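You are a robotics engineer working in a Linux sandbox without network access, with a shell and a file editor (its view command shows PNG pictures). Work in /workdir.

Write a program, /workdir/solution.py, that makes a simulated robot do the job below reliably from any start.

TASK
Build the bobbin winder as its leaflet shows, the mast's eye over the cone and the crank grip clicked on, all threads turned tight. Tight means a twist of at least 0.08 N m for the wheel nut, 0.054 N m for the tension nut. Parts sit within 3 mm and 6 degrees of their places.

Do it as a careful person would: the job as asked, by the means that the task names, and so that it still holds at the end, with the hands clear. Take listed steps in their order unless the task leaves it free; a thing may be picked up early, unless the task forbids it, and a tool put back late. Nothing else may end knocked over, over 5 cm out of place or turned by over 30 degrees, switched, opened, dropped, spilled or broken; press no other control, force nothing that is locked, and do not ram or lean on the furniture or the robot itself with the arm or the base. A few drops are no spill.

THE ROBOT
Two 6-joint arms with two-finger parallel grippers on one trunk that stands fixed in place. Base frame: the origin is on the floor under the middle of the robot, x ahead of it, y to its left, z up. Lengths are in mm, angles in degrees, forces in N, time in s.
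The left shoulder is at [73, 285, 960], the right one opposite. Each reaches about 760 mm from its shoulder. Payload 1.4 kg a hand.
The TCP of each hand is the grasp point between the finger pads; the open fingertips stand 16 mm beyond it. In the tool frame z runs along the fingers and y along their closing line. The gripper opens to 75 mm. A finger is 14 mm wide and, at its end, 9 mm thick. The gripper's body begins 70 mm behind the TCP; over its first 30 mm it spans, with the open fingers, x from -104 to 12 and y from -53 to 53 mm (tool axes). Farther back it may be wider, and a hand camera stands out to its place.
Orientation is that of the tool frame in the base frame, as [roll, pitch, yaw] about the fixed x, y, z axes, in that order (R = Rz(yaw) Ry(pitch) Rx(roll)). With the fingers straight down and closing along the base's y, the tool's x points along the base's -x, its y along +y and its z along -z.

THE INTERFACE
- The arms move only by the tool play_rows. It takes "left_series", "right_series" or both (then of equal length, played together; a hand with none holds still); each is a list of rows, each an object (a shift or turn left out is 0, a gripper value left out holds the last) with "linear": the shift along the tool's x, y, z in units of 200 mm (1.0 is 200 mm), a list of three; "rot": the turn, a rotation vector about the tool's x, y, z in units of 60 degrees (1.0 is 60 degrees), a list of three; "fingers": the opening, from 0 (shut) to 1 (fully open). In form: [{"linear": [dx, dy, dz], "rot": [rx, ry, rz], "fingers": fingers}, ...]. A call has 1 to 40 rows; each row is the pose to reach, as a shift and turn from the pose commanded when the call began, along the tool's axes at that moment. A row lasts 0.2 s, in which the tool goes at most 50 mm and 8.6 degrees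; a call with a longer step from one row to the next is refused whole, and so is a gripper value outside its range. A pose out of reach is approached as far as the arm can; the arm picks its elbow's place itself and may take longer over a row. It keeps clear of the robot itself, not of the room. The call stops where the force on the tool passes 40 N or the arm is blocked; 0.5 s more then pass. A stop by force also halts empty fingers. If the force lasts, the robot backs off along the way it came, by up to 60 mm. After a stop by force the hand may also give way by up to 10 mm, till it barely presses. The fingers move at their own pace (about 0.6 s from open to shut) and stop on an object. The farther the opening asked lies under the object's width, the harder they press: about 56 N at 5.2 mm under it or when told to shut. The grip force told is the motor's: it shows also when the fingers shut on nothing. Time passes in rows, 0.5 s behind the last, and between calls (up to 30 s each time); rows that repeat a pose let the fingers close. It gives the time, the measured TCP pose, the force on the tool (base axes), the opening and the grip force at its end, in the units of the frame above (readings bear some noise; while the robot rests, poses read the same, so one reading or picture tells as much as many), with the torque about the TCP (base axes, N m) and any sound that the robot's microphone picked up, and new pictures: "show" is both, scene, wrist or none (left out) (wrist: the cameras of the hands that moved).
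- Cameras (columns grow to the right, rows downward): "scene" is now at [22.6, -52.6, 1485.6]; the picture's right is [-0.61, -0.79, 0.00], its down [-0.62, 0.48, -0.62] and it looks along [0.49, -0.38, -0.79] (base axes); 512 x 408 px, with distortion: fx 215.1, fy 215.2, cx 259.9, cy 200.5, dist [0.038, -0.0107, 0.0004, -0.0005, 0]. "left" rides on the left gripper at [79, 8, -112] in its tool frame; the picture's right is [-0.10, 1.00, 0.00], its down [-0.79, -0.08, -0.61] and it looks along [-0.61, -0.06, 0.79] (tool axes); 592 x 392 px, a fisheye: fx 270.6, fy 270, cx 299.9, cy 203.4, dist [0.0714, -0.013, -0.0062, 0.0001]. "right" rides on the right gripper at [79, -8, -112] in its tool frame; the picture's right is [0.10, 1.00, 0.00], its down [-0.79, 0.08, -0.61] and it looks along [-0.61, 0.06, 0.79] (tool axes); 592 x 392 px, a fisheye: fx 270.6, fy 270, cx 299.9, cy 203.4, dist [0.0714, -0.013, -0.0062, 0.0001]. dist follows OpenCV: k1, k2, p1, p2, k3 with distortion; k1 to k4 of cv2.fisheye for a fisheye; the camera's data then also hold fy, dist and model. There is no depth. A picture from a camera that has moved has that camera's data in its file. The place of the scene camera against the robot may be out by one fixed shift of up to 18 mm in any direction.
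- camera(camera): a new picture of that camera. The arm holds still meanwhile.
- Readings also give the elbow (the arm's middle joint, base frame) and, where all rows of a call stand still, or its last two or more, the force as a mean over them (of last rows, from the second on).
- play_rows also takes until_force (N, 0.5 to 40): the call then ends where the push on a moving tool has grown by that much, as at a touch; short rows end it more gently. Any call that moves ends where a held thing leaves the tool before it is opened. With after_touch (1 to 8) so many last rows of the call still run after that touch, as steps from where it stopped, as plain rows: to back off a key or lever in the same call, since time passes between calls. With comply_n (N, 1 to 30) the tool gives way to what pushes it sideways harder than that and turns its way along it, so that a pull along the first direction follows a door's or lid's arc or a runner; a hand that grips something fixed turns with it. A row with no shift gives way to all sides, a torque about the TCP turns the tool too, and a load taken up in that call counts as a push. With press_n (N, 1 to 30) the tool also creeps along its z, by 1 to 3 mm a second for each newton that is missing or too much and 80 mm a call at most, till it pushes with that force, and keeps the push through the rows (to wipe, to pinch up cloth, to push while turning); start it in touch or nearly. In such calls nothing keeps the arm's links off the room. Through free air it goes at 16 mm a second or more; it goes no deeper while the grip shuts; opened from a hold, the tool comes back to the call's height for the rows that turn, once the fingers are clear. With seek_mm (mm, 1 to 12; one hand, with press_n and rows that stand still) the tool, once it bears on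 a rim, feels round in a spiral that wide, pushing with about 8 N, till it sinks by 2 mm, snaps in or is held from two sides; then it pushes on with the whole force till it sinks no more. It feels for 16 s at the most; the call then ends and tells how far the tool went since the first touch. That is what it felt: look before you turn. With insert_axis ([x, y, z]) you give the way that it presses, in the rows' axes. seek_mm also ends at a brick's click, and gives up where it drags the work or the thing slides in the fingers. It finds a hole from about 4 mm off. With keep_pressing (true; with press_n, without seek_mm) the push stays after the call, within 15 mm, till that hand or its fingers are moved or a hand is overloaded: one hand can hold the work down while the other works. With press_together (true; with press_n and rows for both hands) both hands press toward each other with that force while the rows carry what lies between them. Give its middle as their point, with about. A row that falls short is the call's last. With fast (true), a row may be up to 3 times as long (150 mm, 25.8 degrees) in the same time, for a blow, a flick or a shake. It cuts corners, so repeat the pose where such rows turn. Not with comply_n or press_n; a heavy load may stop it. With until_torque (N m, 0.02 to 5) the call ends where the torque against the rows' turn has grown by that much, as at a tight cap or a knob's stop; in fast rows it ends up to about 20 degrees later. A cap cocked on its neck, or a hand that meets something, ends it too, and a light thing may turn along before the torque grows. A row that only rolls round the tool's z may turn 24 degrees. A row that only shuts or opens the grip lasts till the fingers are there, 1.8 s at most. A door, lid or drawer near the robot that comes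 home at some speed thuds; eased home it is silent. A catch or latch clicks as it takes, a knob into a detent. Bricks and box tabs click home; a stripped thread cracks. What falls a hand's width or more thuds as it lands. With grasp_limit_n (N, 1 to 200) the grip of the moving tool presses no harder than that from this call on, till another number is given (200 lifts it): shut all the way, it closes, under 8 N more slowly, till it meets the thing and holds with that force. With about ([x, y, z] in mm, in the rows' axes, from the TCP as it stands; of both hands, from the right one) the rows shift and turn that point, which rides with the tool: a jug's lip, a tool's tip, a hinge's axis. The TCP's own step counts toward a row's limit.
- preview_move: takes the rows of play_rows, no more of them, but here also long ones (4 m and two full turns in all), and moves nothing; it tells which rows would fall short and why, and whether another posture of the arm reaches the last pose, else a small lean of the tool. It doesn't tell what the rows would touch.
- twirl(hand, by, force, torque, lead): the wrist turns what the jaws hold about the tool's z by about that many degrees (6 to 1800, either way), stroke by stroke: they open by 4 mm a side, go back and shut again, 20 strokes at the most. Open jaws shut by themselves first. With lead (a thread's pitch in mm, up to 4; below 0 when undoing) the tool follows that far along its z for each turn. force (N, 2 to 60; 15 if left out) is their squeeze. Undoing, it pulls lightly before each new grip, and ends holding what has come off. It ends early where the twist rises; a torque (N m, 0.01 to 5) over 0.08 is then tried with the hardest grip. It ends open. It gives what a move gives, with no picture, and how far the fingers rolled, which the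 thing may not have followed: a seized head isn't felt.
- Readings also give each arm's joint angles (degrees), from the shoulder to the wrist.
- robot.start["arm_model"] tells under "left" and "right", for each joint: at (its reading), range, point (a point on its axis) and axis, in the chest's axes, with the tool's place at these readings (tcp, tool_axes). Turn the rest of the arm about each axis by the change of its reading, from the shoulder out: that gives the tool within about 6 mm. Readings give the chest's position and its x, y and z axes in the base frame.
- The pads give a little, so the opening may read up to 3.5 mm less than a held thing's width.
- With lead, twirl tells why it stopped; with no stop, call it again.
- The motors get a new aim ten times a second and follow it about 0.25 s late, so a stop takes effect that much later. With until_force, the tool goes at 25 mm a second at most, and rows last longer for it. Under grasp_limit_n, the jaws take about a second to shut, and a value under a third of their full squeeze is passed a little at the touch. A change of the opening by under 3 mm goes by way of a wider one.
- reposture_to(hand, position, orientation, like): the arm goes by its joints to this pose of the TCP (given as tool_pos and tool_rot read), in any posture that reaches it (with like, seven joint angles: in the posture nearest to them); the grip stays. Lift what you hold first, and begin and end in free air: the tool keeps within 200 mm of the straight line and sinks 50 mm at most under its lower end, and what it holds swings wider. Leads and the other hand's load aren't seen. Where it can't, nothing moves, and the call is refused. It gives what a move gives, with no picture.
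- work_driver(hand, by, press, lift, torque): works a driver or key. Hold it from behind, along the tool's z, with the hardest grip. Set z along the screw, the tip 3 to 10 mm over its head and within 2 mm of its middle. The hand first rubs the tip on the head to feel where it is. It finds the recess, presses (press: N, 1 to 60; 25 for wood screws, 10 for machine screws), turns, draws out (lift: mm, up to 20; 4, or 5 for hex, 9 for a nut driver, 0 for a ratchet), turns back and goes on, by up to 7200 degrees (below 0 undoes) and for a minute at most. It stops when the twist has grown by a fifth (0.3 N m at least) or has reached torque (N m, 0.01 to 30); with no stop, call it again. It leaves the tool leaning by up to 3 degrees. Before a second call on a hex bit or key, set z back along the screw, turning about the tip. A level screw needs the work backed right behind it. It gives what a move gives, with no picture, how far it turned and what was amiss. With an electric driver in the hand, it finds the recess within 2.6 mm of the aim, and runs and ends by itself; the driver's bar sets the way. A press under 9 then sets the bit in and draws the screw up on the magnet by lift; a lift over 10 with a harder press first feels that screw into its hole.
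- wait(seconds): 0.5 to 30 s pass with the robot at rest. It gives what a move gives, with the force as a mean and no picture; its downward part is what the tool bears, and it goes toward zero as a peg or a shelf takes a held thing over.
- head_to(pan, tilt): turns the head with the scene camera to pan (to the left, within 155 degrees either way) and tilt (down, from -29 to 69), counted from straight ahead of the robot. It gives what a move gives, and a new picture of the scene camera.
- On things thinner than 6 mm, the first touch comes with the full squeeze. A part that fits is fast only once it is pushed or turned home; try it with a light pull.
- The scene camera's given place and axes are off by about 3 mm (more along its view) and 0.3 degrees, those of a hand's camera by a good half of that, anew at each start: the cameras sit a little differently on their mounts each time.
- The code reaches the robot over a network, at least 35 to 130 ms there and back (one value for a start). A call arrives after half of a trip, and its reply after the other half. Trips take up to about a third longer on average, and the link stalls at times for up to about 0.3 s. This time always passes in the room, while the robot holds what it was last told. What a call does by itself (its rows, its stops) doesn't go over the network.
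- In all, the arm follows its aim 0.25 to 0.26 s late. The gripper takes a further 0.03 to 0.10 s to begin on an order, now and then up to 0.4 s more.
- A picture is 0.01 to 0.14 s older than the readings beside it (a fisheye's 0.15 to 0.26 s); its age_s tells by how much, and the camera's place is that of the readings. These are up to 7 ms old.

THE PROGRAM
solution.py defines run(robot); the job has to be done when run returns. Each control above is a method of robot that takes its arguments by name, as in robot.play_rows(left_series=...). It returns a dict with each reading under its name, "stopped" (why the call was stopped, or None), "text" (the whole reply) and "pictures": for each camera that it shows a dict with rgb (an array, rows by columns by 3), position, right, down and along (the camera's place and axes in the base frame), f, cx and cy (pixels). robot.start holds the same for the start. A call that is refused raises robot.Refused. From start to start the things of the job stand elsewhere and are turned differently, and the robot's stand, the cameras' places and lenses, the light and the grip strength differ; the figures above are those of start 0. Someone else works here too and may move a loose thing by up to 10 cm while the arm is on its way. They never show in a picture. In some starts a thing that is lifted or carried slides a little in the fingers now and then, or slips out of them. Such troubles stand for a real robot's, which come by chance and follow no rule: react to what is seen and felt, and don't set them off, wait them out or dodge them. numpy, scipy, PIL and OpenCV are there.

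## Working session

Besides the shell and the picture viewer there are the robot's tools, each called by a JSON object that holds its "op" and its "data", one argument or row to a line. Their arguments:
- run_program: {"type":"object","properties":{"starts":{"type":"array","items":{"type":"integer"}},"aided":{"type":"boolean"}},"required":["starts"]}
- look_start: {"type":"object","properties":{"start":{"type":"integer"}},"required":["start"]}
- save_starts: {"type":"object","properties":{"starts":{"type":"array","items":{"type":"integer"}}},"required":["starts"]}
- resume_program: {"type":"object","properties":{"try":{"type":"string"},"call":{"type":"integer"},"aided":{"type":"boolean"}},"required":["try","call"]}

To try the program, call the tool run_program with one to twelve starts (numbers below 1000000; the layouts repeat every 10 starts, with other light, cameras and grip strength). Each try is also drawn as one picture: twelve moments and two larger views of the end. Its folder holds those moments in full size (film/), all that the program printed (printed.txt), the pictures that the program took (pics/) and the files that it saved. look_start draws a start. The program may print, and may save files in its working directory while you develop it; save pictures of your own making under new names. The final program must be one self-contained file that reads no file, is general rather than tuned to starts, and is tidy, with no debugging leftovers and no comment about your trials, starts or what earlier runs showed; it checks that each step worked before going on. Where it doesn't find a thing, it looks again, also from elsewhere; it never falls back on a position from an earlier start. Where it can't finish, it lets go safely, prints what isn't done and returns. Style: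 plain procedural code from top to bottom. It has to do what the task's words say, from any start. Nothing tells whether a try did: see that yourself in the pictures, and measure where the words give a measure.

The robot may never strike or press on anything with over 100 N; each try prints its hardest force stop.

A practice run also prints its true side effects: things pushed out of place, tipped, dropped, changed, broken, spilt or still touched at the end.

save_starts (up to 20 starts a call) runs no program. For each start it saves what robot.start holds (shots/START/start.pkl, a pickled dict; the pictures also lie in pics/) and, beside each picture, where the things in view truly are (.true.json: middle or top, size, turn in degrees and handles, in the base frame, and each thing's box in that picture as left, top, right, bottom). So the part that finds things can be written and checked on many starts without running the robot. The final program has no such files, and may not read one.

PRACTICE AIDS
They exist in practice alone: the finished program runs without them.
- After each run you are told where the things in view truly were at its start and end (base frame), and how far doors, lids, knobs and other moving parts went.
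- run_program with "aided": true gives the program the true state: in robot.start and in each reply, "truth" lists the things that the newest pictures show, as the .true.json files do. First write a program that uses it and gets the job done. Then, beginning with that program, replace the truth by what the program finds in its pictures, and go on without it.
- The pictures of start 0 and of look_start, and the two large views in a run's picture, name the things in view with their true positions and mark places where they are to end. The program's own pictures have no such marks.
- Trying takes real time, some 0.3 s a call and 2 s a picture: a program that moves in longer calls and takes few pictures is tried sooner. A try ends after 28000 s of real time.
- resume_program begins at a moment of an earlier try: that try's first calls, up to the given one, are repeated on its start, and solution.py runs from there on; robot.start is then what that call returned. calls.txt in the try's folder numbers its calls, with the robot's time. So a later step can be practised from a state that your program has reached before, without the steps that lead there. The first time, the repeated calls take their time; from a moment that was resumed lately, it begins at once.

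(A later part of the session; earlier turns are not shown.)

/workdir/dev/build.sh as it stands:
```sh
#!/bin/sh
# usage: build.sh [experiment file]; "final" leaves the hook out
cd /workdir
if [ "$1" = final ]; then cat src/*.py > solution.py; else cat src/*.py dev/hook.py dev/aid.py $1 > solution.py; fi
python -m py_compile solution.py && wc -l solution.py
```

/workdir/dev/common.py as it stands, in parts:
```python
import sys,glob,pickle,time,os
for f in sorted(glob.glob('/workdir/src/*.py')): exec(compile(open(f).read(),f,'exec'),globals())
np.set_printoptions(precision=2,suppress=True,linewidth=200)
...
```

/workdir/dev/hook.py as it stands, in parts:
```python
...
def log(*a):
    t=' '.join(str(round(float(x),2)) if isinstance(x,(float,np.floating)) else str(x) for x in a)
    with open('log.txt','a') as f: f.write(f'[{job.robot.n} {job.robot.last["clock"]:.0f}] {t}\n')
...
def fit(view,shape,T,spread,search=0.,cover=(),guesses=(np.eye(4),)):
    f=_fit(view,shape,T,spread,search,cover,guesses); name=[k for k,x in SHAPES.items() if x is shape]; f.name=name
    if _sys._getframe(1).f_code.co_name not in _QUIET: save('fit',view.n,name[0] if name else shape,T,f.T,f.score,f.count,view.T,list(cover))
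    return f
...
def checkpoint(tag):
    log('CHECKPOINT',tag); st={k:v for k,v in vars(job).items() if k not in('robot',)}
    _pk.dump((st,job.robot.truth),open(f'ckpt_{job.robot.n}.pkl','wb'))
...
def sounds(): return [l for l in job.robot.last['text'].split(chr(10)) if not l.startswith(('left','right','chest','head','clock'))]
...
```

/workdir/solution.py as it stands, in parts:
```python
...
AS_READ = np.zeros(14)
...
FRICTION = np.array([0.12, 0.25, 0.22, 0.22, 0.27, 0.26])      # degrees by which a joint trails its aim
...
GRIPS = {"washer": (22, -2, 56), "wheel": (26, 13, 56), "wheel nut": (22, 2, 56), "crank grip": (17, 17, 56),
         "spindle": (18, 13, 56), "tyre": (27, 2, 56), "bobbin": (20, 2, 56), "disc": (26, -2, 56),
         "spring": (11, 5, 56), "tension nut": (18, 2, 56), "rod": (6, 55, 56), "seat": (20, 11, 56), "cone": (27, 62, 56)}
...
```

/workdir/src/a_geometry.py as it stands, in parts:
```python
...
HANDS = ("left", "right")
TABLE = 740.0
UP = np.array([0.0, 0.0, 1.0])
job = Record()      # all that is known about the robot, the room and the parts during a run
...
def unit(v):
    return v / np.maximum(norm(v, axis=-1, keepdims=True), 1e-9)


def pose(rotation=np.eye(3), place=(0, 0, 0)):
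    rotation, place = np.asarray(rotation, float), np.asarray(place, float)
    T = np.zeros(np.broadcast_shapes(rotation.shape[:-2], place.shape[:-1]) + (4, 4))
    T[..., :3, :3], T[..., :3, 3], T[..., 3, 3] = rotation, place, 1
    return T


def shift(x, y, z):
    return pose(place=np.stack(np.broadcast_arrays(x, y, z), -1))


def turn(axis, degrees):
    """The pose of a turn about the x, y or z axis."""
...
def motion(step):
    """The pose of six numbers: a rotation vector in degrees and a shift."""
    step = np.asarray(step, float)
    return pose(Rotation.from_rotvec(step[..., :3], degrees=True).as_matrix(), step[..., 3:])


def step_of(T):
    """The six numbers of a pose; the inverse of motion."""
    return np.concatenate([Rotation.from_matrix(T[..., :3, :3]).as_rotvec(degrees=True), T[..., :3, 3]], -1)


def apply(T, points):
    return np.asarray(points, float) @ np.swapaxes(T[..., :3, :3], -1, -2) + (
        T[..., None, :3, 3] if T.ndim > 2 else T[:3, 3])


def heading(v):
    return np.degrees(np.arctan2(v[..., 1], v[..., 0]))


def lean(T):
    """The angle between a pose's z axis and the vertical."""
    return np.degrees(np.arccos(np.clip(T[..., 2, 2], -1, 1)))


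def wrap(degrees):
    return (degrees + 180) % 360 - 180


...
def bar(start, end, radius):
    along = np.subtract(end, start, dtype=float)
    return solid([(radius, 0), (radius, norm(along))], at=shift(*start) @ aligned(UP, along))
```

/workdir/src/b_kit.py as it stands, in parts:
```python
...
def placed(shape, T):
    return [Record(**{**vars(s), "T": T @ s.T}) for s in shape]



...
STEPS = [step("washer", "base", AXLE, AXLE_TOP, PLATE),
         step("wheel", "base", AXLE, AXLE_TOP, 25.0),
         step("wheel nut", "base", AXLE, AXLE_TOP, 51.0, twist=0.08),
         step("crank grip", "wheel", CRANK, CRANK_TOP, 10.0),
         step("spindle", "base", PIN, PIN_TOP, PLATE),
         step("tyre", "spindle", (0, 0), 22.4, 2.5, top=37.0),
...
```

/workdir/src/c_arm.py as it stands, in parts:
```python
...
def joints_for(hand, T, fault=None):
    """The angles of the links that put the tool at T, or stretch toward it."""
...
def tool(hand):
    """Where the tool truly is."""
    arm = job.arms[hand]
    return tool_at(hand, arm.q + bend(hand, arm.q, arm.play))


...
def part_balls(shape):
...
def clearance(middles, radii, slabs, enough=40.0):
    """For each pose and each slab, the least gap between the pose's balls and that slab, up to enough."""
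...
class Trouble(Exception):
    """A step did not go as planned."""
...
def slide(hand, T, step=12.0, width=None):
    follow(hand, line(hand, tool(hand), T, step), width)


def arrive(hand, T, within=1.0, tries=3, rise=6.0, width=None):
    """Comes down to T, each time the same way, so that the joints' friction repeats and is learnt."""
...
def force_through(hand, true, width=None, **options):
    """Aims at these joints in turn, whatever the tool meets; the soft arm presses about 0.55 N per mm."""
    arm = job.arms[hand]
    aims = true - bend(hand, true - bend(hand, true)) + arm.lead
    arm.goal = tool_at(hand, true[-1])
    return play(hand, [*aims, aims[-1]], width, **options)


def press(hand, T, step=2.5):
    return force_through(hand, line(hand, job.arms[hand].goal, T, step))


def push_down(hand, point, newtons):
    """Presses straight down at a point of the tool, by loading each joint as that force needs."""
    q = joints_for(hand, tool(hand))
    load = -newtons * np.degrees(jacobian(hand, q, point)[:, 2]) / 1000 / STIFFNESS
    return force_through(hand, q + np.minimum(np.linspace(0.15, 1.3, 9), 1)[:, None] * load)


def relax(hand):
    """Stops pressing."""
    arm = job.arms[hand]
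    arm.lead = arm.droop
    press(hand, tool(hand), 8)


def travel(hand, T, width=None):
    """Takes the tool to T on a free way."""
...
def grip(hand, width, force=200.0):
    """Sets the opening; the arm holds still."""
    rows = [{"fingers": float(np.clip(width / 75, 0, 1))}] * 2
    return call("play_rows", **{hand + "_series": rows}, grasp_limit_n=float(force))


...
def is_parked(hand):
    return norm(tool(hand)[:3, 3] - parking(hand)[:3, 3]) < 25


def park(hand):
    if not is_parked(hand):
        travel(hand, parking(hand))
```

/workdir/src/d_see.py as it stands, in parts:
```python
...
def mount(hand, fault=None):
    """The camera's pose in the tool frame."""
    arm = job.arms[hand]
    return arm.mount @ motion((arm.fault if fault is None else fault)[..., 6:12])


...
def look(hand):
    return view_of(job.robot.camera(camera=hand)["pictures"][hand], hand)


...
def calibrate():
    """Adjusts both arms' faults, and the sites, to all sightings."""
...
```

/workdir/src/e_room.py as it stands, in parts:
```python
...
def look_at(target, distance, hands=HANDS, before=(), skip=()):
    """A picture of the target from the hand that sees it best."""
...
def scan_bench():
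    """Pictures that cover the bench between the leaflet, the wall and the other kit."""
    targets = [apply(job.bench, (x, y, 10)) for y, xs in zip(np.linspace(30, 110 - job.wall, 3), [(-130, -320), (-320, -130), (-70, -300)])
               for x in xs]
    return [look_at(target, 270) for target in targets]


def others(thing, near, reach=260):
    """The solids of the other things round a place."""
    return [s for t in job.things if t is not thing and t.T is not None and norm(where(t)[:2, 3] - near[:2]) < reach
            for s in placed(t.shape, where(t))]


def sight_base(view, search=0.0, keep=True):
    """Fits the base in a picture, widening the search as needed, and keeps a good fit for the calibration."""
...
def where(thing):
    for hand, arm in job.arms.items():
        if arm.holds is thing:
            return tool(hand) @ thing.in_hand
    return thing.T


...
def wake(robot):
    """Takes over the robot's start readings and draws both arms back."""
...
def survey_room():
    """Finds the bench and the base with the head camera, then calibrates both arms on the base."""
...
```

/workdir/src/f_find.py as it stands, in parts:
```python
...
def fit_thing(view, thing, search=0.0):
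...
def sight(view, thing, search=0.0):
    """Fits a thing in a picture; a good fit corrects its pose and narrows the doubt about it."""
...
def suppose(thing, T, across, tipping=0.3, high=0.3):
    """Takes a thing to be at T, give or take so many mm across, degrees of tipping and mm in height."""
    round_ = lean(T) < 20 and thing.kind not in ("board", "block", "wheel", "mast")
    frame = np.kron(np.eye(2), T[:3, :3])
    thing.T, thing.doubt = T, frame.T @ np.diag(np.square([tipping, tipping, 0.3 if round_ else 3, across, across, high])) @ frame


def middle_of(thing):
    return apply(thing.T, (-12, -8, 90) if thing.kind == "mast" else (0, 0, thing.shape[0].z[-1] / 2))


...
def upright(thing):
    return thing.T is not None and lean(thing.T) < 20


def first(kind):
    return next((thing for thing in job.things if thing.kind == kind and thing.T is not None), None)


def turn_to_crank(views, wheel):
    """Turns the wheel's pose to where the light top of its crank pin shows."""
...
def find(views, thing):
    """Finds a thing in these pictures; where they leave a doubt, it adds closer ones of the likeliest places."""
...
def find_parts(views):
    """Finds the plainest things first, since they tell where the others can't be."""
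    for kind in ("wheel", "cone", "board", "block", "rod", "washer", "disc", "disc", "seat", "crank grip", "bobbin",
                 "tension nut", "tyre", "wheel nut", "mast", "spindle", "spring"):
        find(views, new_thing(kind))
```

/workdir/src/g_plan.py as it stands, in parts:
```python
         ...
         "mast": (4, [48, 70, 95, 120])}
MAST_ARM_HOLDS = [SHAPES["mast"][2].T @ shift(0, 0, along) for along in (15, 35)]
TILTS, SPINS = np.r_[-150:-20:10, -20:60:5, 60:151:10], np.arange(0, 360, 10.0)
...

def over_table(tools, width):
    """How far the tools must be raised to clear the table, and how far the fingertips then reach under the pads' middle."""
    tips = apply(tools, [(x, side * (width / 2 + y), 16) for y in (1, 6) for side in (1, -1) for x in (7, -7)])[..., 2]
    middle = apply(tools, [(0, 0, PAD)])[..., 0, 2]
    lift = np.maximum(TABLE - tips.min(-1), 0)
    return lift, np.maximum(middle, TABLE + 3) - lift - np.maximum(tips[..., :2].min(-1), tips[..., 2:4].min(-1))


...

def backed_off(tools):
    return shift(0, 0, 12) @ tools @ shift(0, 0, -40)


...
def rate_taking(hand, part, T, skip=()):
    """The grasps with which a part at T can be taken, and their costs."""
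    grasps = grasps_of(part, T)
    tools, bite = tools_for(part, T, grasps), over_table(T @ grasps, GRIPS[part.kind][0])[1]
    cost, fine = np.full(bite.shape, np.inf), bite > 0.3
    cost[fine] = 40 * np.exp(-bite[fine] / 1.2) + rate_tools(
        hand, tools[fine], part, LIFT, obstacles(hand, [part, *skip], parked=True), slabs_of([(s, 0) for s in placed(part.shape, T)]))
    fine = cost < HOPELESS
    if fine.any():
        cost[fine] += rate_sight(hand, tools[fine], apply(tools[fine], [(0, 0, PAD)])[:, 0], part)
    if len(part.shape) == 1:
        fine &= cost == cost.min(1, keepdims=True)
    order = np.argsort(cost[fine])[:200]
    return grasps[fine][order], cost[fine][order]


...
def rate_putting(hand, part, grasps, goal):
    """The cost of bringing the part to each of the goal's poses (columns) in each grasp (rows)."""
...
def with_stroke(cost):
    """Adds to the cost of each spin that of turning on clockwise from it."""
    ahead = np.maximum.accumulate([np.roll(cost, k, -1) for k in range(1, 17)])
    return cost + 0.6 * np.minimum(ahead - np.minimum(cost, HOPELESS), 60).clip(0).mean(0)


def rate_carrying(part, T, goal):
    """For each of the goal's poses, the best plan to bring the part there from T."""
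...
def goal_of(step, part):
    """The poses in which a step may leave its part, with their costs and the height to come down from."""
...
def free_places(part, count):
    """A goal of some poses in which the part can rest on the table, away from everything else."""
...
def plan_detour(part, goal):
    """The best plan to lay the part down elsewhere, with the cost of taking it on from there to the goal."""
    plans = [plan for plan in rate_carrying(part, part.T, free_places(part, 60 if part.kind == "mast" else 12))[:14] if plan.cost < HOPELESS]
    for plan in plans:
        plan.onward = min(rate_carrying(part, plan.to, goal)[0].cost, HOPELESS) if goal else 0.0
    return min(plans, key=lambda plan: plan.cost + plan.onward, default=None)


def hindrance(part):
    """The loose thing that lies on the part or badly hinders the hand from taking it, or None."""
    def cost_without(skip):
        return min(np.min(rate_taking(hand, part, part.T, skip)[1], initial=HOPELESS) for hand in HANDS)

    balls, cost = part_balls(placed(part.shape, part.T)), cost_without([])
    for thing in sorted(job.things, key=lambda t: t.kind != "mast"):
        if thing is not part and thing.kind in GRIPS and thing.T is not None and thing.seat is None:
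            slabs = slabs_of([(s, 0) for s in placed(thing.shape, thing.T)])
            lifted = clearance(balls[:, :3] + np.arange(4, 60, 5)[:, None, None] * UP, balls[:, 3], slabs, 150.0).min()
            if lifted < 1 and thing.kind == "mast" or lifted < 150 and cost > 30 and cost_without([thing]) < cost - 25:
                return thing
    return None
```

View /workdir/out/a.png

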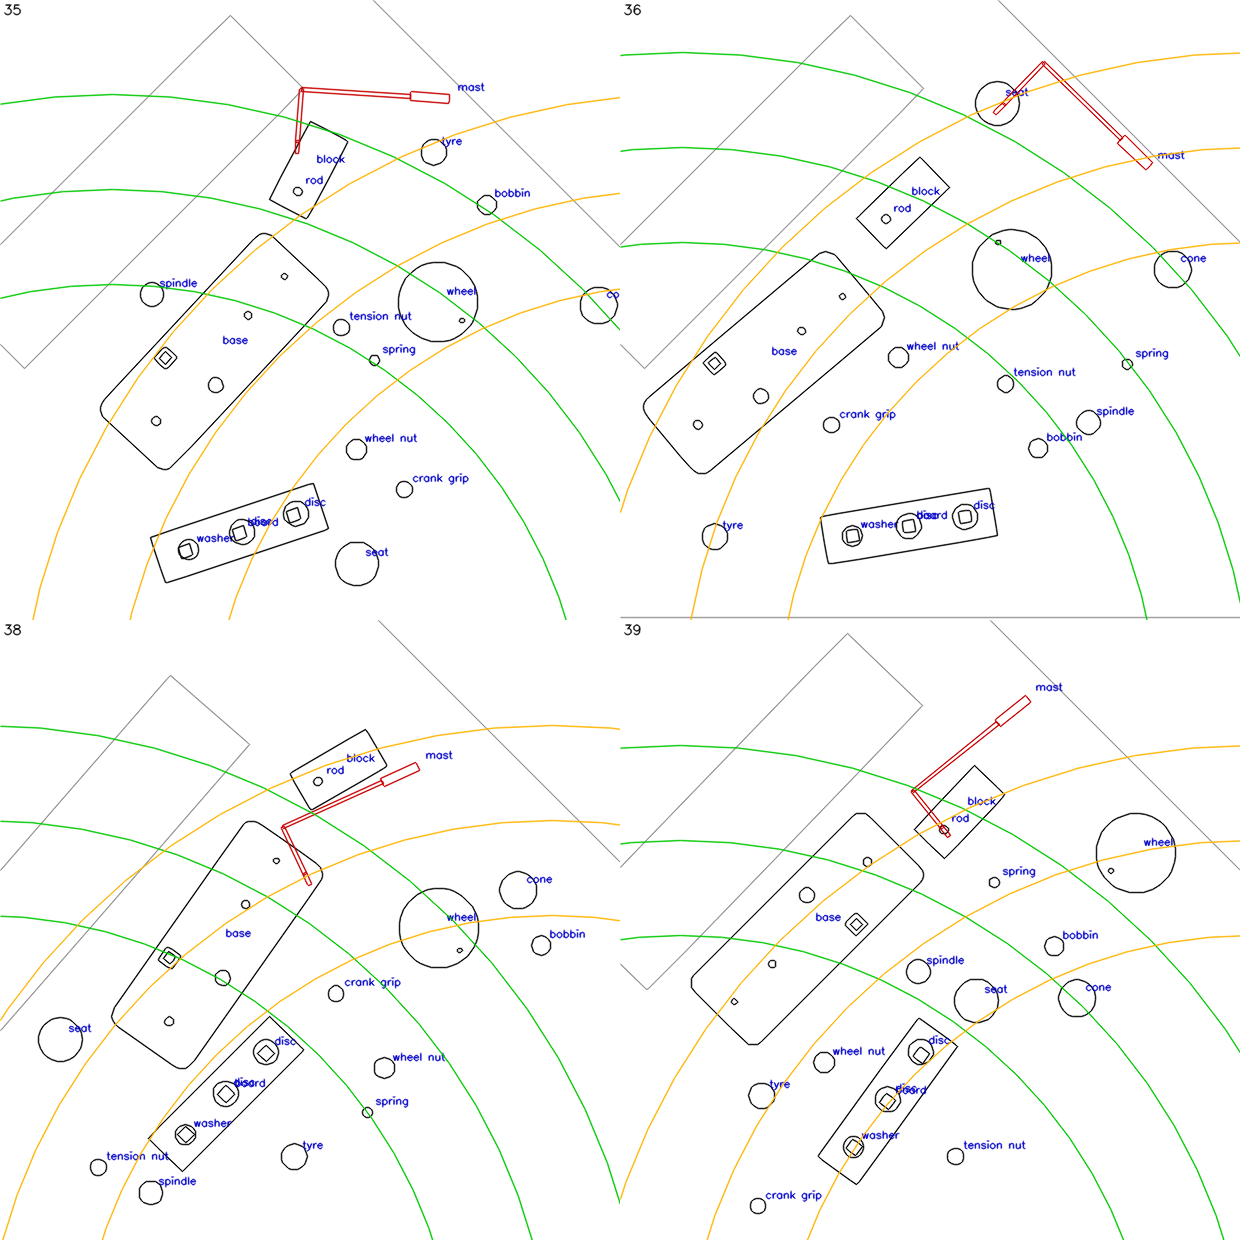

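```bash
cd /workdir && cat > dev/sub.py <<'E'
def sub(f,a,b,n=1):
    f=[x for x in __import__('glob').glob('/workdir/src/*.py') if x.split('/')[-1].startswith(f)][0] if '/' not in f else f
    s=open(f).read(); assert a in s,(f,a); open(f,'w').write(s.replace(a,b,n))
def between(f,a,b,new):
    f=[x for x in __import__('glob').glob('/workdir/src/*.py') if x.split('/')[-1].startswith(f)][0] if '/' not in f else f
    s=open(f).read(); i=s.index(a); j=s.index(b,i+1) if b else len(s); open(f,'w').write(s[:i]+new+s[j:])
E
python - <<'E'
exec(open('dev/sub.py').read())
between('g','def over_table','def backed_off','''def floor_under(points, below, part):
    """The height of the table, or of the highest flat top lower than below, under each point."""
    floor = np.full(points.shape[:-1], TABLE)
    for thing in job.things:
        for s in placed(thing.shape[:1], thing.T) if thing is not part and upright(thing) else ():
            if s.r[0] + s.half.min() > 20:
                top = s.T[2, 3] + s.z[1]
                over = norm(np.maximum(abs(apply(inv(s.T), points)[..., :2]) - s.half, 0), axis=-1) < s.r[0] + 2
                floor = np.where(over & (top < below), np.maximum(floor, top), floor)
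    return floor


def over_floor(tools, part):
    """How far the tools must be raised to clear what the part lies on, and how far the fingertips then reach under their middle."""
    tips = apply(tools, [(x, side * (GRIPS[part.kind][0] / 2 + y), 16) for y in (1, 6) for side in (1, -1) for x in (7, -7)])
    middle = apply(tools, [(0, 0, PAD)])[..., 2]
    floor = floor_under(tips, middle + 2, part)
    lift = np.maximum((floor - tips[..., 2]).max(-1), 0)
    higher = np.maximum(tips[..., :2, 2].min(-1), tips[..., 2:4, 2].min(-1))
    return lift, np.maximum(middle[..., 0], floor.max(-1) + 3) - lift - higher


def tools_for(part, T, grasps):
    return shift(0, 0, over_floor(T @ grasps, part)[0]) @ T @ grasps


''')
sub('g',"over_table(T @ grasps, GRIPS[part.kind][0])[1]","over_floor(T @ grasps, part)[1]")
sub('g',"for along in (15, 35)]","for along in (10, 25, 40)]")
sub('g','''    balls, cost = part_balls(placed(part.shape, part.T)), cost_without([])
''','''    balls, cost = part_balls(placed(part.shape, part.T)), cost_without([])
    over_base = np.vstack([part_balls(placed([bar((-110, y, 10), (120, y, 10), 6)], job.base.T)) for y in (-48, -24, 0, 24, 48)])
    balls = np.vstack([balls, over_base])
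''')
sub('g','''            lifted = clearance(balls[:, :3] + np.arange(4, 60, 5)[:, None, None] * UP, balls[:, 3], slabs, 150.0).min()
            if lifted < 1 and thing.kind == "mast" or lifted < 150 and cost > 30 and cost_without([thing]) < cost - 25:''','''            on_top = clearance(balls[:, :3] + np.arange(4, 60, 5)[:, None, None] * UP, balls[:, 3], slabs).min() < 1
            near = norm(middle_of(thing) - middle_of(part)) < 220
            if on_top and not upright(thing) or near and cost > 30 and cost_without([thing]) < cost - 25:''')
sub('g','"""The loose thing that lies on the part or badly hinders','"""The loose thing that lies on the part or on the base, or badly hinders')
sub('g','the hand from taking it, or None','taking the part, or None')
E
cat > src/h_handle.py <<'E'


# ------------------------------------------------------------------ taking and laying down

def recalibrate():
    calibrate()
    for thing in job.things:
        if thing.seat is not None:
            thing.T = job.base.T @ thing.seat


def find_again(thing):
    """Looks for a thing that isn't where it was: round that place first, then all over the bench."""
    last, thing.T, thing.seat = thing.T, None, None
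    views = [] if last is None else [look_at(np.r_[last[:2, 3], TABLE], 260)]
    if not (views and find(views, thing)):
        views += scan_bench()
        if not find(views, thing):
            raise Trouble(f"the {thing.kind} was not found")


def inspect(thing, hands=HANDS):
    """Makes sure of a loose thing's pose with a close look from above, and from another side if need be."""
    views = []
    if thing.T is not None:
        suppose(thing, thing.T, 4, *((0.3, 0.3) if upright(thing) and len(thing.shape) < 4 else (3, 2)))
        for _ in range(2):
            views.append(look_at(middle_of(thing), 240 if thing.kind == "mast" else 190, hands, views, [thing]))
            if thing.kind == "wheel" and sight(views[-1], thing, 10).good:
                turn_to_crank(views, thing)
            if sight(views[-1], thing, 10).good and (thing.kind != "mast" or len(views) > 1):
                return
    find_again(thing)


def held_doubt(part, hand):
    """How a part may shift in the fingers; how far it is from the camera hardly shows, and is kept."""
    ray = unit(part.grasped[:3, 3] - mount(hand)[:3, 3])
    moves = np.array([(0, 0, 0, *1.5 * np.cross(ray, (0, 1, 0))), (0, 0, 0, *0.25 * ray), (0, 0, 0, 0, 1, 0),
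                      (0.4, 0, 0, 0, 0, 0), (0, 1, 0, 0, 0, 0), (0, 0, 0.4, 0, 0, 0)])
    steps = step_of(inv(part.grasped) @ shift(0, 0, PAD) @ motion(moves) @ shift(0, 0, -PAD) @ part.grasped)
    return steps.T @ steps + 1e-4 * np.eye(6)


def sight_held(view, part, at=None):
    """Corrects the pose of a part in the hand, which may have slid or turned there."""
    hand = view.hand
    if job.arms[hand].width < 0.6 * GRIPS[part.kind][0] - 1:
        raise Trouble(f"the {part.kind} has left the hand")
    T, cover = tool(hand), others(part, tool(hand)[:3, 3]) if at is None else at
    found = fit(view, part.shape, T @ part.grasped, held_doubt(part, hand), 0, cover)
    if found.score < 0.8 * part.clearness:
        pads = T @ shift(0, 0, PAD)
        for slid in [shift(0, 0, -down) @ pads @ turn("y", angle) @ inv(pads) @ T @ part.grasped
                     for down in (0, 3, 6, 10) for angle in (0, -10, 10, -22, 22)]:
            again = fit(view, part.shape, slid, 6 * held_doubt(part, hand), 0, cover)
            if again.score > found.score + 0.1:
                found, part.grasped = again, inv(T) @ again.T
    part.in_hand = inv(T) @ found.T
    return found


def pick(hand, part, grasp):
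    """Takes a part in this grasp and lifts it."""
    arm, width = job.arms[hand], GRIPS[part.kind][0]
    travel(hand, backed_off(tools_for(part, part.T, grasp)), width + MARGIN)
    found = fit_thing(look(hand), part, 8)
    if not found.good:
        raise Trouble(f"the {part.kind} isn't where it was")
    for _ in range(4):
        part.T = found.T if found.good else part.T
        touch = over_floor(part.T @ grasp, part)[0] > 1
        target = shift(0, 0, 3 * touch) @ tools_for(part, part.T, grasp)
        if norm((tool(hand) - target)[:3, 3]) < 1.3:
            break
        arrive(hand, target, 1.0, 2)
        found = fit_thing(look(hand), part, 3)
    if touch:
        press(hand, shift(0, 0, -6) @ arm.goal)
    before = inv(tool(hand)) @ part.T
    grip(hand, 0)
    if not 0.6 * width - 1 < arm.width < 1.3 * width + 3:
        raise Trouble(f"the fingers missed the {part.kind}")
    part.in_hand = part.grasped = shift(0, -(before @ grasp @ (0, 0, PAD, 1))[1], 0) @ before
    arm.holds, part.seat, part.clearness = part, None, 0.6
    slide(hand, shift(0, 0, LIFT) @ tool(hand), 8)
    part.clearness = sight_held(look(hand), part).score


def let_go(hand):
    """Opens the hand where it is and draws it away."""
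    arm = job.arms[hand]
    part, width = arm.holds, arm.width
    relax(hand)
    if part:
        part.T = where(part)
    grip(hand, width + MARGIN)
    arm.holds = None
    slide(hand, backed_off(tool(hand)), 10)


def lay_down(hand, part, T):
    """Lays the held part on the table in the pose T."""
    travel(hand, shift(0, 0, 25) @ T @ inv(part.in_hand))
    sight_held(look(hand), part)
    slide(hand, shift(0, 0, 3) @ T @ inv(part.in_hand), 6)
    press(hand, shift(0, 0, -9) @ job.arms[hand].goal, 2)
    let_go(hand)
    suppose(part, T, 3)


def move_aside(part, plan):
    pick(plan.hand, part, plan.grasp)
    lay_down(plan.hand, part, plan.to)


def fetch(part, step):
    """Takes the part in a grasp that suits its step. What hinders is laid aside, and so is the part if it needs another grasp."""
    for _ in range(5):
        nearest = rate_carrying(part, part.T, goal_of(step, part))[0] if part.T is not None else None
        inspect(part, [nearest.hand] if nearest and nearest.cost < HOPELESS else HANDS)
        hinders = hindrance(part)
        if hinders:
            inspect(hinders)
            detour = plan_detour(hinders, None)
            if detour:
                move_aside(hinders, detour)
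                continue
        goal = goal_of(step, part)
        plan = rate_carrying(part, part.T, goal)[0]
        detour = plan_detour(part, goal) if plan.cost > 40 and part.seat is None else None
        if detour and detour.cost + detour.onward + 10 < plan.cost:
            move_aside(part, detour)
        elif plan.cost < HOPELESS:
            pick(plan.hand, part, plan.grasp)
            return plan.hand, goal
        else:
            break
    raise Trouble(f"no hand can bring the {part.kind} to its place")


# ------------------------------------------------------------------ fitting parts on

def sight_mounted(view, base, thing, doubt=(1, 1, 1.5, 0.4, 0.4, 0.3), guesses=(0,)):
    """Fits a thing that sits on the base, given the base's pose in this picture, and corrects its seat."""
    cover = placed(others(thing, thing.T[:3, 3]), base @ inv(job.base.T))
    found = max((fit(view, thing.shape, base @ shift(0, 0, up) @ thing.seat, doubt, 0, cover) for up in guesses), key=lambda f: f.score)
    found.good = found.score > 0.42 and found.count > 15
    if found.good:
        thing.seat = inv(base) @ found.T
        thing.T = job.base.T @ thing.seat
    return found


def measure(hand, part, step, touching=False):
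    """From a new picture: the pose of the step's mouth, and the place of the held part's foot in that frame."""
    view, host = look(hand), first(step.host)
    base = sight_base(view, keep=not touching)
    if not base.good:
        raise Trouble("the base isn't where it was")
    if host is not job.base:
        sight_mounted(view, base.T, host)
    mouth = pose(base.T[:3, :3], apply(base.T @ inv(job.base.T) @ host.T, (*step.at, step.mouth)))
    sight_held(view, part, placed(others(part, mouth[:3, 3]), base.T @ inv(job.base.T)))
    return mouth, apply(inv(mouth), where(part)[:3, 3])


def orbit(hand, centre, degrees, sink=0.0, width=None, **options):
    """Turns the tool about the vertical through centre, ahead of the joints' friction, and sinks meanwhile."""
    arm, share = job.arms[hand], np.linspace(0, 1, int(abs(degrees) / 7.6) + 2)
    true = joints_for(hand, shift(*centre) @ shift(0, 0, -sink * share) @ turn("z", degrees * share) @ shift(*-centre) @ arm.goal)
    ahead = arm.droop + FRICTION * np.clip(np.diff(true, axis=0) / 0.1, -1, 1)
    arm.lead = ahead[-1]
    return force_through(hand, true[1:] + ahead - arm.lead, width, **options)


def stroke_from(hand, part, goal):
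    """The pose of the goal from which the held nut is best turned, and by how many degrees."""
    costs = rate_putting(hand, part, inv(part.in_hand)[None], goal)[0]
    start = np.argmin(with_stroke(costs))
    ahead = costs[start - np.arange(1, 20)] < costs[start] + 25
    return start, 10.0 * np.argmin(np.r_[ahead, False])


def thread_on(hand, part, step, yaw, stroke=0.0):
    """Brings the held part's foot into the step's mouth; a nut is turned by stroke until it has caught.

    One picture doesn't tell how far along the camera's ray the part lies. Each touch that misses does.
    """
    arm, errors = job.arms[hand], np.arange(-7, 7.01, 0.2)
    belief, ray = np.exp(-0.5 * (errors / 1.6) ** 2) + 0.02, 0 * UP

    def over(mouth, place):
        return mouth @ shift(*place) @ turn("z", yaw) @ inv(part.in_hand)

    def likeliest():
        return errors[np.argmax(np.convolve(belief, [1, 2, 3, 3, 3, 2, 1], "same"))] * ray

    mouth = pose(job.base.T[:3, :3], apply(first(step.host).T, (*step.at, step.mouth)))
    travel(hand, over(mouth, (step.top - step.mouth + 18) * UP))
    mouth, miss = measure(hand, part, step)
    for _ in range(8):
        ray = unit(miss - apply(inv(mouth), (tool(hand) @ mount(hand))[:3, 3]))
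        error = likeliest()
        for _ in range(5):
            arrive(hand, over(mouth, 4 * UP - error), 0.8, 2)
            mouth, miss = measure(hand, part, step)
            if norm((miss + error)[:2]) < 0.7:
                break
        press(hand, shift(0, 0, -(miss + error)[2] - (5 if stroke else 10)) @ arm.goal)
        mouth, miss = measure(hand, part, step, True)
        if (miss + error)[2] < -5.5 and norm((miss + error)[:2]) < 3.5:
            part.grasped = part.in_hand = part.in_hand @ turn("z", -yaw) @ shift(*error) @ turn("z", yaw)
            return
        true = miss + errors[:, None] * ray
        belief = belief * (np.exp(-0.5 * ((true[:, 2] + 0.4) / 0.55) ** 2) + 0.02)
        if stroke:
            if norm((miss + likeliest())[:2]) > 1.1:
                continue
            orbit(hand, mouth[:3, 3], -stroke)
            press(hand, shift(0, 0, 13) @ arm.goal)
            if (measure(hand, part, step, True)[1] - miss)[2] < 2.5:
                return
            orbit(hand, mouth[:3, 3], stroke)
        belief = belief * (1 - 0.9 * np.exp(-0.5 * (norm(true[:, :2], axis=1) / 0.8) ** 2))
    raise Trouble(f"the {part.kind} didn't go on")


def lower(hand, part, step):
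    """Lowers the entered part to its seat; where it snags, it is wiggled."""
    arm = job.arms[hand]
    seat = apply(first(step.host).T, (*step.at, step.rest))
    high = where(part)[2, 3] - seat[2]
    for wiggle in (0, 1.5, 2.5, 3.5):
        arm.goal = shift(0, 0, (tool(hand) - arm.goal)[2, 3]) @ arm.goal
        press(hand, shift(0, 0, -high - 6) @ arm.goal, 4)
        if wiggle:
            angles = np.radians(np.r_[0:720:60, 0])
            circle = wiggle * np.r_[np.ones(12), 0] * np.array([np.cos(angles), np.sin(angles)])
            force_through(hand, joints_for(hand, shift(*circle, 0) @ shift(*seat) @ turn("z", circle[0]) @ shift(*-seat) @ arm.goal))
        high = measure(hand, part, step, True)[1][2] + step.mouth - step.rest
        if high < 3.5:
            return
    raise Trouble(f"the {part.kind} is stuck {high:.0f} mm over its seat")


def click_on(hand, part):
    for newtons in (8, 14, 22, 30):
        reply = push_down(hand, part.in_hand[:3, 3], newtons)
        relax(hand)
        if "click" in reply["text"]:
            return
    raise Trouble(f"the {part.kind} didn't click")


def tighten(hand, part, step, stroke):
    """Turns the nut that has caught, stroke by stroke, until the twist rises with the nut on its seat."""
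    arm = job.arms[hand]
    relax(hand)
    centre = where(part)[:3, 3]
    for _ in range(int(3000 / stroke)):
        grip(hand, GRIPS[part.kind][0] + 10)
        orbit(hand, centre, stroke)
        grip(hand, 0, 12)
        reply = orbit(hand, centre, -stroke, stroke / 360, until_torque=step.twist + 0.05)
        if reply["stopped"]:
            return
    raise Trouble(f"the {part.kind} didn't get tight")


def is_seated(hand, part, step):
    """Whether the part, as a new picture shows it, sits where its step wants it."""
    view, host = look(hand), first(step.host)
    base = sight_base(view).T
    seat = apply(inv(job.base.T) @ host.T, (*step.at, step.rest))
    part.seat = shift(*seat) @ turn("z", heading((inv(job.base.T) @ part.T)[:3, 0]))
    found = sight_mounted(view, base, part, (1, 1, 1.5, 0.4, 0.4, 2), (0, 3))
    if found.good and norm(part.seat[:3, 3] - seat) < 2.5:
        return True
    part.seat = None
    return False


def fit_on(part, step):
    """One try at a step of the leaflet; tells whether the part then sits in its place."""
    hand, goal = fetch(part, step)
    if step.twist:
        start, stroke = stroke_from(hand, part, goal)
    else:
        start, stroke = np.argmin(rate_putting(hand, part, inv(part.in_hand)[None], goal)[0]), 0.0
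    yaw = heading((inv(job.base.T) @ goal.poses[start])[:3, 0])
    thread_on(hand, part, step, yaw, stroke)
    if step.twist:
        tighten(hand, part, step, stroke)
    elif step.kind == "crank grip":
        click_on(hand, part)
    else:
        lower(hand, part, step)
    let_go(hand)
    seated = is_seated(hand, part, step)
    recalibrate()
    return seated and (step.kind != "mast" or abs(yaw) < 45)


def recover(part):
    """Gets both hands free and clear after trouble."""
    for hand, arm in job.arms.items():
        if arm.holds and arm.width < 0.6 * GRIPS[arm.holds.kind][0] - 1:
            arm.holds.T, arm.holds = where(arm.holds), None
        if arm.holds:
            held = arm.holds
            slide(hand, shift(0, 0, LIFT) @ tool(hand), 8)
            places = free_places(held, 30)
            lay_down(hand, held, places.poses[np.argmin(rate_putting(hand, held, inv(held.in_hand)[None], places)[0])])
        elif not is_parked(hand):
            grip(hand, min(arm.width + MARGIN, 75))
            slide(hand, backed_off(tool(hand)), 10)


def run(robot):
    wake(robot)
    find_parts(survey_room())
    job.unknown = []
    for step in STEPS:
        part = next(thing for thing in job.things if thing.kind == step.kind and thing.seat is None)
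        for _ in range(5):
            try:
                if fit_on(part, step):
                    break
            except Trouble:
                recover(part)
        else:
            print("not done:", step.kind)
            break
    for hand in HANDS:
        park(hand)
E
cat > dev/aid.py <<'E'
NAMES={'washer':'thrust washer','wheel':'drive wheel','wheel nut':'wheel nut','crank grip':'crank grip','spindle':'winder spindle','tyre':'rubber tyre','bobbin':'plastic bobbin','disc':'tension disc0','disc2':'tension disc1','spring':'tension spring','tension nut':'tension nut','rod':'cone rod','seat':'cone seat','cone':'winding cone'}
def true_base():
    b=job.robot.truth.get('winder base'); return b and shift(*b['centre'][:2],TABLE)@turn('z',b['yaw'])
def true_of(part,origin=None):
    if true_base() is None or where(part) is None: return None
    n=NAMES.get(part.kind,'thread mast').rstrip('0'); off=true_base()@inv(job.base.T); p=apply(off,where(part)[:3,3])
    ts=[t for t in job.robot.newest if t['name']==n]
    if not ts: return None
    t=min(ts,key=lambda t:norm(np.array(t['centre'])-p)); c=apply(inv(true_base()),t['centre'])
    c=c-[0,0,t['size'][2]/2] if part.kind!='mast' else c-(inv(job.base.T)@where(part))[:3,:3]@[-29,-20.5,79]
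    return np.r_[c-(0 if origin is None else origin),t['tilt'],wrap(t['yaw']-heading(true_base()[:3,0]))].round(1)
def inb(T): return (inv(job.base.T)@T)[:3,3]
def tl(T): return int(round(180-lean(T)))
def wrapf(name,after=None,before=None):
    f=globals()[name]
    def g(*a,**k):
        if before: before(*a,**k)
        r=f(*a,**k)
        if after: after(r,*a,**k)
        return r
    globals()[name]=g
_QUIET|={'sight_held_'}
def _m(r,hand,part,step,touching=False):
    log('  touch' if touching else '  near',r[1].round(1),'true',true_of(part,inb(first(step.host).T@shift(*step.at,step.mouth))),'lean',round(lean(where(part)),1),'slip',step_of(inv(part.grasped)@part.in_hand)[3:].round(1),'sc',job.hs,job.bs,'F',job.arms[hand].force.round(0))
wrapf('measure',_m)
wrapf('sight_held',lambda r,*a,**k:setattr(job,'hs',round(r.score,2)))
wrapf('sight_base',lambda r,*a,**k:setattr(job,'bs',round(r.score,2)))
wrapf('pick',lambda r,hand,part,G:log(' picked w',job.arms[hand].width,'sc',job.hs,'slip',step_of(inv(part.grasped)@part.in_hand).round(1),'err',true_of(part,inb(where(part)))),lambda hand,part,G:log(' pick',part.kind,hand,'tilt',tl(part.T@G),'at',G[:3,3].round(0)))
def _ft(r,view,thing,search=0.):
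    c=_sys._getframe(2).f_code.co_name; c2=_sys._getframe(3).f_code.co_name
    if c=='pick' or c2=='inspect': log('  see',thing.kind,c if c=='pick' else c2,'sc',r.score,'col',r.colour,'moved',(r.T-thing.T)[:3,3].round(1))
wrapf('fit_thing',_ft)
wrapf('find',lambda r,views,th:log(' find',th.kind,r,len(views),true_of(th,inb(th.T)) if r else ''))
wrapf('find_again',None,lambda th:log(' FIND AGAIN',th.kind))
wrapf('lay_down',lambda r,hand,part,T:log(' laid',part.kind,T[:3,3].round(0),'err',true_of(part,inb(T))))
wrapf('is_seated',lambda r,hand,part,step:log(' seated',r,'true',true_of(part,np.r_[inb(first(step.host).T@shift(*step.at,0))[:2],0])))
wrapf('sight_mounted',lambda r,view,base,thing,*a:log('   mounted',thing.kind,r.score,r.count,(inv(base)@r.T)[:3,3].round(1),'lean',round(lean(inv(base)@r.T),1)) if a else None)
def _o(r,hand,centre,deg,*a,**k):
    if deg<0: log('  stroke',deg,'M',r[hand+'_moment'],'lag',(joints_for(hand,job.arms[hand].aim,AS_READ)-job.arms[hand].q-job.arms[hand].lead).round(1),'w',job.arms[hand].width,r['stopped'])
wrapf('orbit',_o)
wrapf('push_down',lambda r,hand,p,n:log('  push',n,'F',job.arms[hand].force,'tool',tool(hand)[:3,3].round(1)))
def _c(r,control,**k):
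    s=[l for l in sounds() if l.strip() and 'picture' not in l]
    if r.get('stopped') or any(w in r['text'] for w in ('click','thud','crack','heard','sound')): log('  TEXT',r.get('stopped'),s)
wrapf('call',_c)
def begin(robot):
    wake(robot); views=survey_room()
    for h in HANDS: log(h,job.arms[h].fault.round(1),sum(s.hand==h and s.site is not None for s in job.sightings))
    if true_base() is not None: log('base off',step_of(inv(true_base())@job.base.T),'wall',job.wall)
    find_parts(views); job.unknown=[]; checkpoint('survey')
def do_steps(which,tries=3):
    out=''
    for i in which:
        step=STEPS[i]; part=next(t for t in job.things if t.kind==step.kind and (t.seat is None or t.kind=='mast')); ok=False
        for n in range(tries):
            log('STEP',i,step.kind,n)
            try:
                if fit_on(part,step): ok=True; break
            except Trouble as e:
                log('TROUBLE',e)
                try: recover(part)
                except Trouble as e: log('TROUBLE in recover',e)
        out+=f'{step.kind}:{n if ok else "FAIL"} '
        if any(a.holds for a in job.arms.values()): break
        checkpoint(step.kind)
    print(out)
E
cat > dev/exp7.py <<'E'

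def main(robot):
    begin(robot)
    k=int(_os.getcwd().split('start')[-1])%10
    do_steps({0:[0,1,2,3],3:[4,5,6,7,8,9,10],7:[11,12,13,14]}.get(k),2)
E
dev/build.sh dev/exp7.py; grep -n "_QUIET" dev/hook.py | head -3
```

```text
2027 solution.py
31:    if _sys._getframe(1).f_code.co_name not in _QUIET: save('fit',view.n,name[0] if name else shape,T,f.T,f.score,f.count,view.T,list(cover))
33:_QUIET=set()
```

{"op": "run_program", "data": {
  "starts": [40,43,47],
  "aided": true
}}

```text
start 40: the program ran to its end; ended at 739 s after 378 calls; force stops 0; side effects: none; picture: runs/015_start40/film.png
truly, at the start (base frame, mm): winder base middle [572.0, -241.0, 772.0], turned -82.0 degrees; thrust washer middle [402.0, -104.0, 755.0], turned -80.0 degrees; drive wheel middle [468.0, -608.0, 753.0], turned 116.0 degrees; winder spindle middle [496.0, -476.0, 758.0], turned 66.0 degrees; rubber tyre middle [407.0, -299.0, 744.0], turned -126.0 degrees; plastic bobbin middle [342.0, -234.0, 746.0], turned -16.0 degrees; tension disc middle [412.0, -163.0, 755.0], turned -80.0 degrees; tension disc middle [422.0, -222.0, 755.0], turned -80.0 degrees; tension spring middle [383.0, -387.0, 748.0], turned 47.0 degrees; cone rod middle [589.0, -444.0, 788.0], turned -81.0 degrees; cone seat middle [356.0, -513.0, 754.0], turned 75.0 degrees; winding cone middle [280.0, -401.0, 788.0], turned 39.0 degrees; thread mast middle [524.0, -548.0, 748.0], turned 77.0 degrees; wheel nut middle [424.0, -436.0, 745.0], turned 25.0 degrees; crank grip middle [459.0, -349.0, 757.0], turned 119.0 degrees; tension nut middle [296.0, -256.0, 745.0], turned -93.0 degrees
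truly, at the end (base frame, mm): winder base middle [571.0, -241.0, 772.0], turned -82.0 degrees; thrust washer middle [579.0, -293.0, 763.0], turned -124.0 degrees; drive wheel middle [579.0, -293.0, 778.0], turned -130.0 degrees; winder spindle middle [496.0, -476.0, 758.0], turned 66.0 degrees; rubber tyre middle [407.0, -299.0, 744.0], turned -126.0 degrees; plastic bobbin middle [342.0, -234.0, 746.0], turned -16.0 degrees; tension disc middle [412.0, -163.0, 755.0], turned -80.0 degrees; tension disc middle [422.0, -222.0, 755.0], turned -80.0 degrees; tension spring middle [383.0, -387.0, 748.0], turned 47.0 degrees; cone rod middle [589.0, -444.0, 788.0], turned -81.0 degrees; cone seat middle [356.0, -513.0, 754.0], turned 75.0 degrees; winding cone middle [280.0, -401.0, 788.0], turned 39.0 degrees; thread mast middle [524.0, -548.0, 748.0], turned 77.0 degrees; wheel nut middle [579.0, -293.0, 797.0], turned -71.0 degrees; crank grip middle [462.0, -370.0, 757.0], turned 122.0 degrees; tension nut middle [296.0, -256.0, 745.0], turned -93.0 degrees
washer:0 wheel:0 wheel nut:0 crank grip:FAIL

start 43: the program ran to its end; ended at 832 s after 487 calls; force stops 0; side effects: bw tension is still touched; picture: runs/015_start43/film.png
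truly, at the start (base frame, mm): winder base middle [487.0, -197.0, 772.0], turned -90.0 degrees; thrust washer middle [340.0, -14.0, 755.0], turned -81.0 degrees; drive wheel middle [343.0, -314.0, 753.0], turned -98.0 degrees; winder spindle middle [208.0, -16.0, 758.0], turned 98.0 degrees; rubber tyre middle [215.0, -149.0, 744.0], turned 131.0 degrees; plastic bobbin middle [262.0, -315.0, 746.0], turned 50.0 degrees; tension disc middle [349.0, -73.0, 755.0], turned -81.0 degrees; tension disc middle [358.0, -133.0, 755.0], turned -81.0 degrees; tension spring middle [247.0, -240.0, 748.0], turned 157.0 degrees; cone rod middle [490.0, -403.0, 788.0], turned -89.0 degrees; cone seat middle [313.0, -211.0, 754.0], turned 174.0 degrees; winding cone middle [288.0, -473.0, 788.0], turned 137.0 degrees; thread mast middle [428.0, -465.0, 748.0], turned -136.0 degrees; wheel nut middle [352.0, 73.0, 745.0], turned -74.0 degrees; crank grip middle [474.0, -4.0, 757.0], turned 34.0 degrees; tension nut middle [213.0, -345.0, 745.0], turned 145.0 degrees
truly, at the end (base frame, mm): winder base middle [482.0, -198.0, 772.0], turned -88.0 degrees; thrust washer middle [340.0, -14.0, 755.0], turned -81.0 degrees; drive wheel middle [342.0, -320.0, 753.0], turned -90.0 degrees; winder spindle middle [485.0, -307.0, 779.0], turned 151.0 degrees; rubber tyre middle [485.0, -307.0, 769.0], turned -177.0 degrees; plastic bobbin middle [485.0, -307.0, 788.0], turned 4.0 degrees; tension disc middle [456.0, -174.0, 775.0], turned -128.0 degrees; tension disc middle [457.0, -174.0, 780.0], turned -81.0 degrees; tension spring middle [457.0, -174.0, 790.0], turned 79.0 degrees; cone rod middle [490.0, -403.0, 788.0], turned -89.0 degrees; cone seat middle [315.0, -217.0,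 754.0], turned 174.0 degrees; winding cone middle [288.0, -473.0, 788.0], turned 137.0 degrees; thread mast middle [428.0, -465.0, 748.0], turned -136.0 degrees; wheel nut middle [352.0, 73.0, 745.0], turned -74.0 degrees; crank grip middle [474.0, -4.0, 757.0], turned 34.0 degrees; tension nut middle [456.0, -174.0, 803.0], turned 44.0 degrees
spindle:0 tyre:0 bobbin:0 disc:0 disc:0 spring:0 tension nut:FAIL

start 47: the program ran to its end; ended at 481 s after 244 calls; force stops 0; side effects: none; picture: runs/015_start47/film.png
truly, at the start (base frame, mm): winder base middle [522.0, -210.0, 772.0], turned 72.0 degrees; thrust washer middle [390.0, -170.0, 755.0], turned -90.0 degrees; drive wheel middle [421.0, -620.0, 753.0], turned -175.0 degrees; winder spindle middle [270.0, -196.0, 758.0], turned 98.0 degrees; rubber tyre middle [356.0, -527.0, 744.0], turned -84.0 degrees; plastic bobbin middle [364.0, -92.0, 746.0], turned 90.0 degrees; tension disc middle [390.0, -230.0, 755.0], turned -90.0 degrees; tension disc middle [390.0, -290.0, 755.0], turned -90.0 degrees; tension spring middle [507.0, -611.0, 748.0], turned 75.0 degrees; cone rod middle [577.0, -500.0, 788.0], turned -94.0 degrees; cone seat middle [365.0, -367.0, 754.0], turned -65.0 degrees; winding cone middle [504.0, -404.0, 788.0], turned -48.0 degrees; thread mast middle [366.0, -508.0, 748.0], turned -156.0 degrees; wheel nut middle [318.0, -102.0, 745.0], turned -124.0 degrees; crank grip middle [329.0, -197.0, 757.0], turned 177.0 degrees; tension nut middle [440.0, -412.0, 745.0], turned 163.0 degrees
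truly, at the end (base frame, mm): winder base middle [522.0, -210.0, 772.0], turned 72.0 degrees; thrust washer middle [390.0, -170.0, 755.0], turned -90.0 degrees; drive wheel middle [421.0, -620.0, 753.0], turned -175.0 degrees; winder spindle middle [270.0, -196.0, 758.0], turned 98.0 degrees; rubber tyre middle [356.0, -527.0, 744.0], turned -84.0 degrees; plastic bobbin middle [364.0, -92.0, 746.0], turned 90.0 degrees; tension disc middle [390.0, -230.0, 755.0], turned -90.0 degrees; tension disc middle [390.0, -290.0, 755.0], turned -90.0 degrees; tension spring middle [507.0, -611.0, 748.0], turned 75.0 degrees; cone rod middle [498.0, -301.0, 788.0], turned -69.0 degrees; cone seat middle [498.0, -302.0, 774.0], turned -81.0 degrees; winding cone middle [500.0, -303.0, 812.0], turned -35.0 degrees; thread mast middle [304.0, -462.0, 748.0], turned -50.0 degrees; wheel nut middle [318.0, -102.0, 745.0], turned -124.0 degrees; crank grip middle [329.0, -197.0, 757.0], turned 177.0 degrees; tension nut middle [440.0, -412.0, 745.0], turned 163.0 degrees
rod:0 seat:0 cone:FAIL mast:FAIL
```

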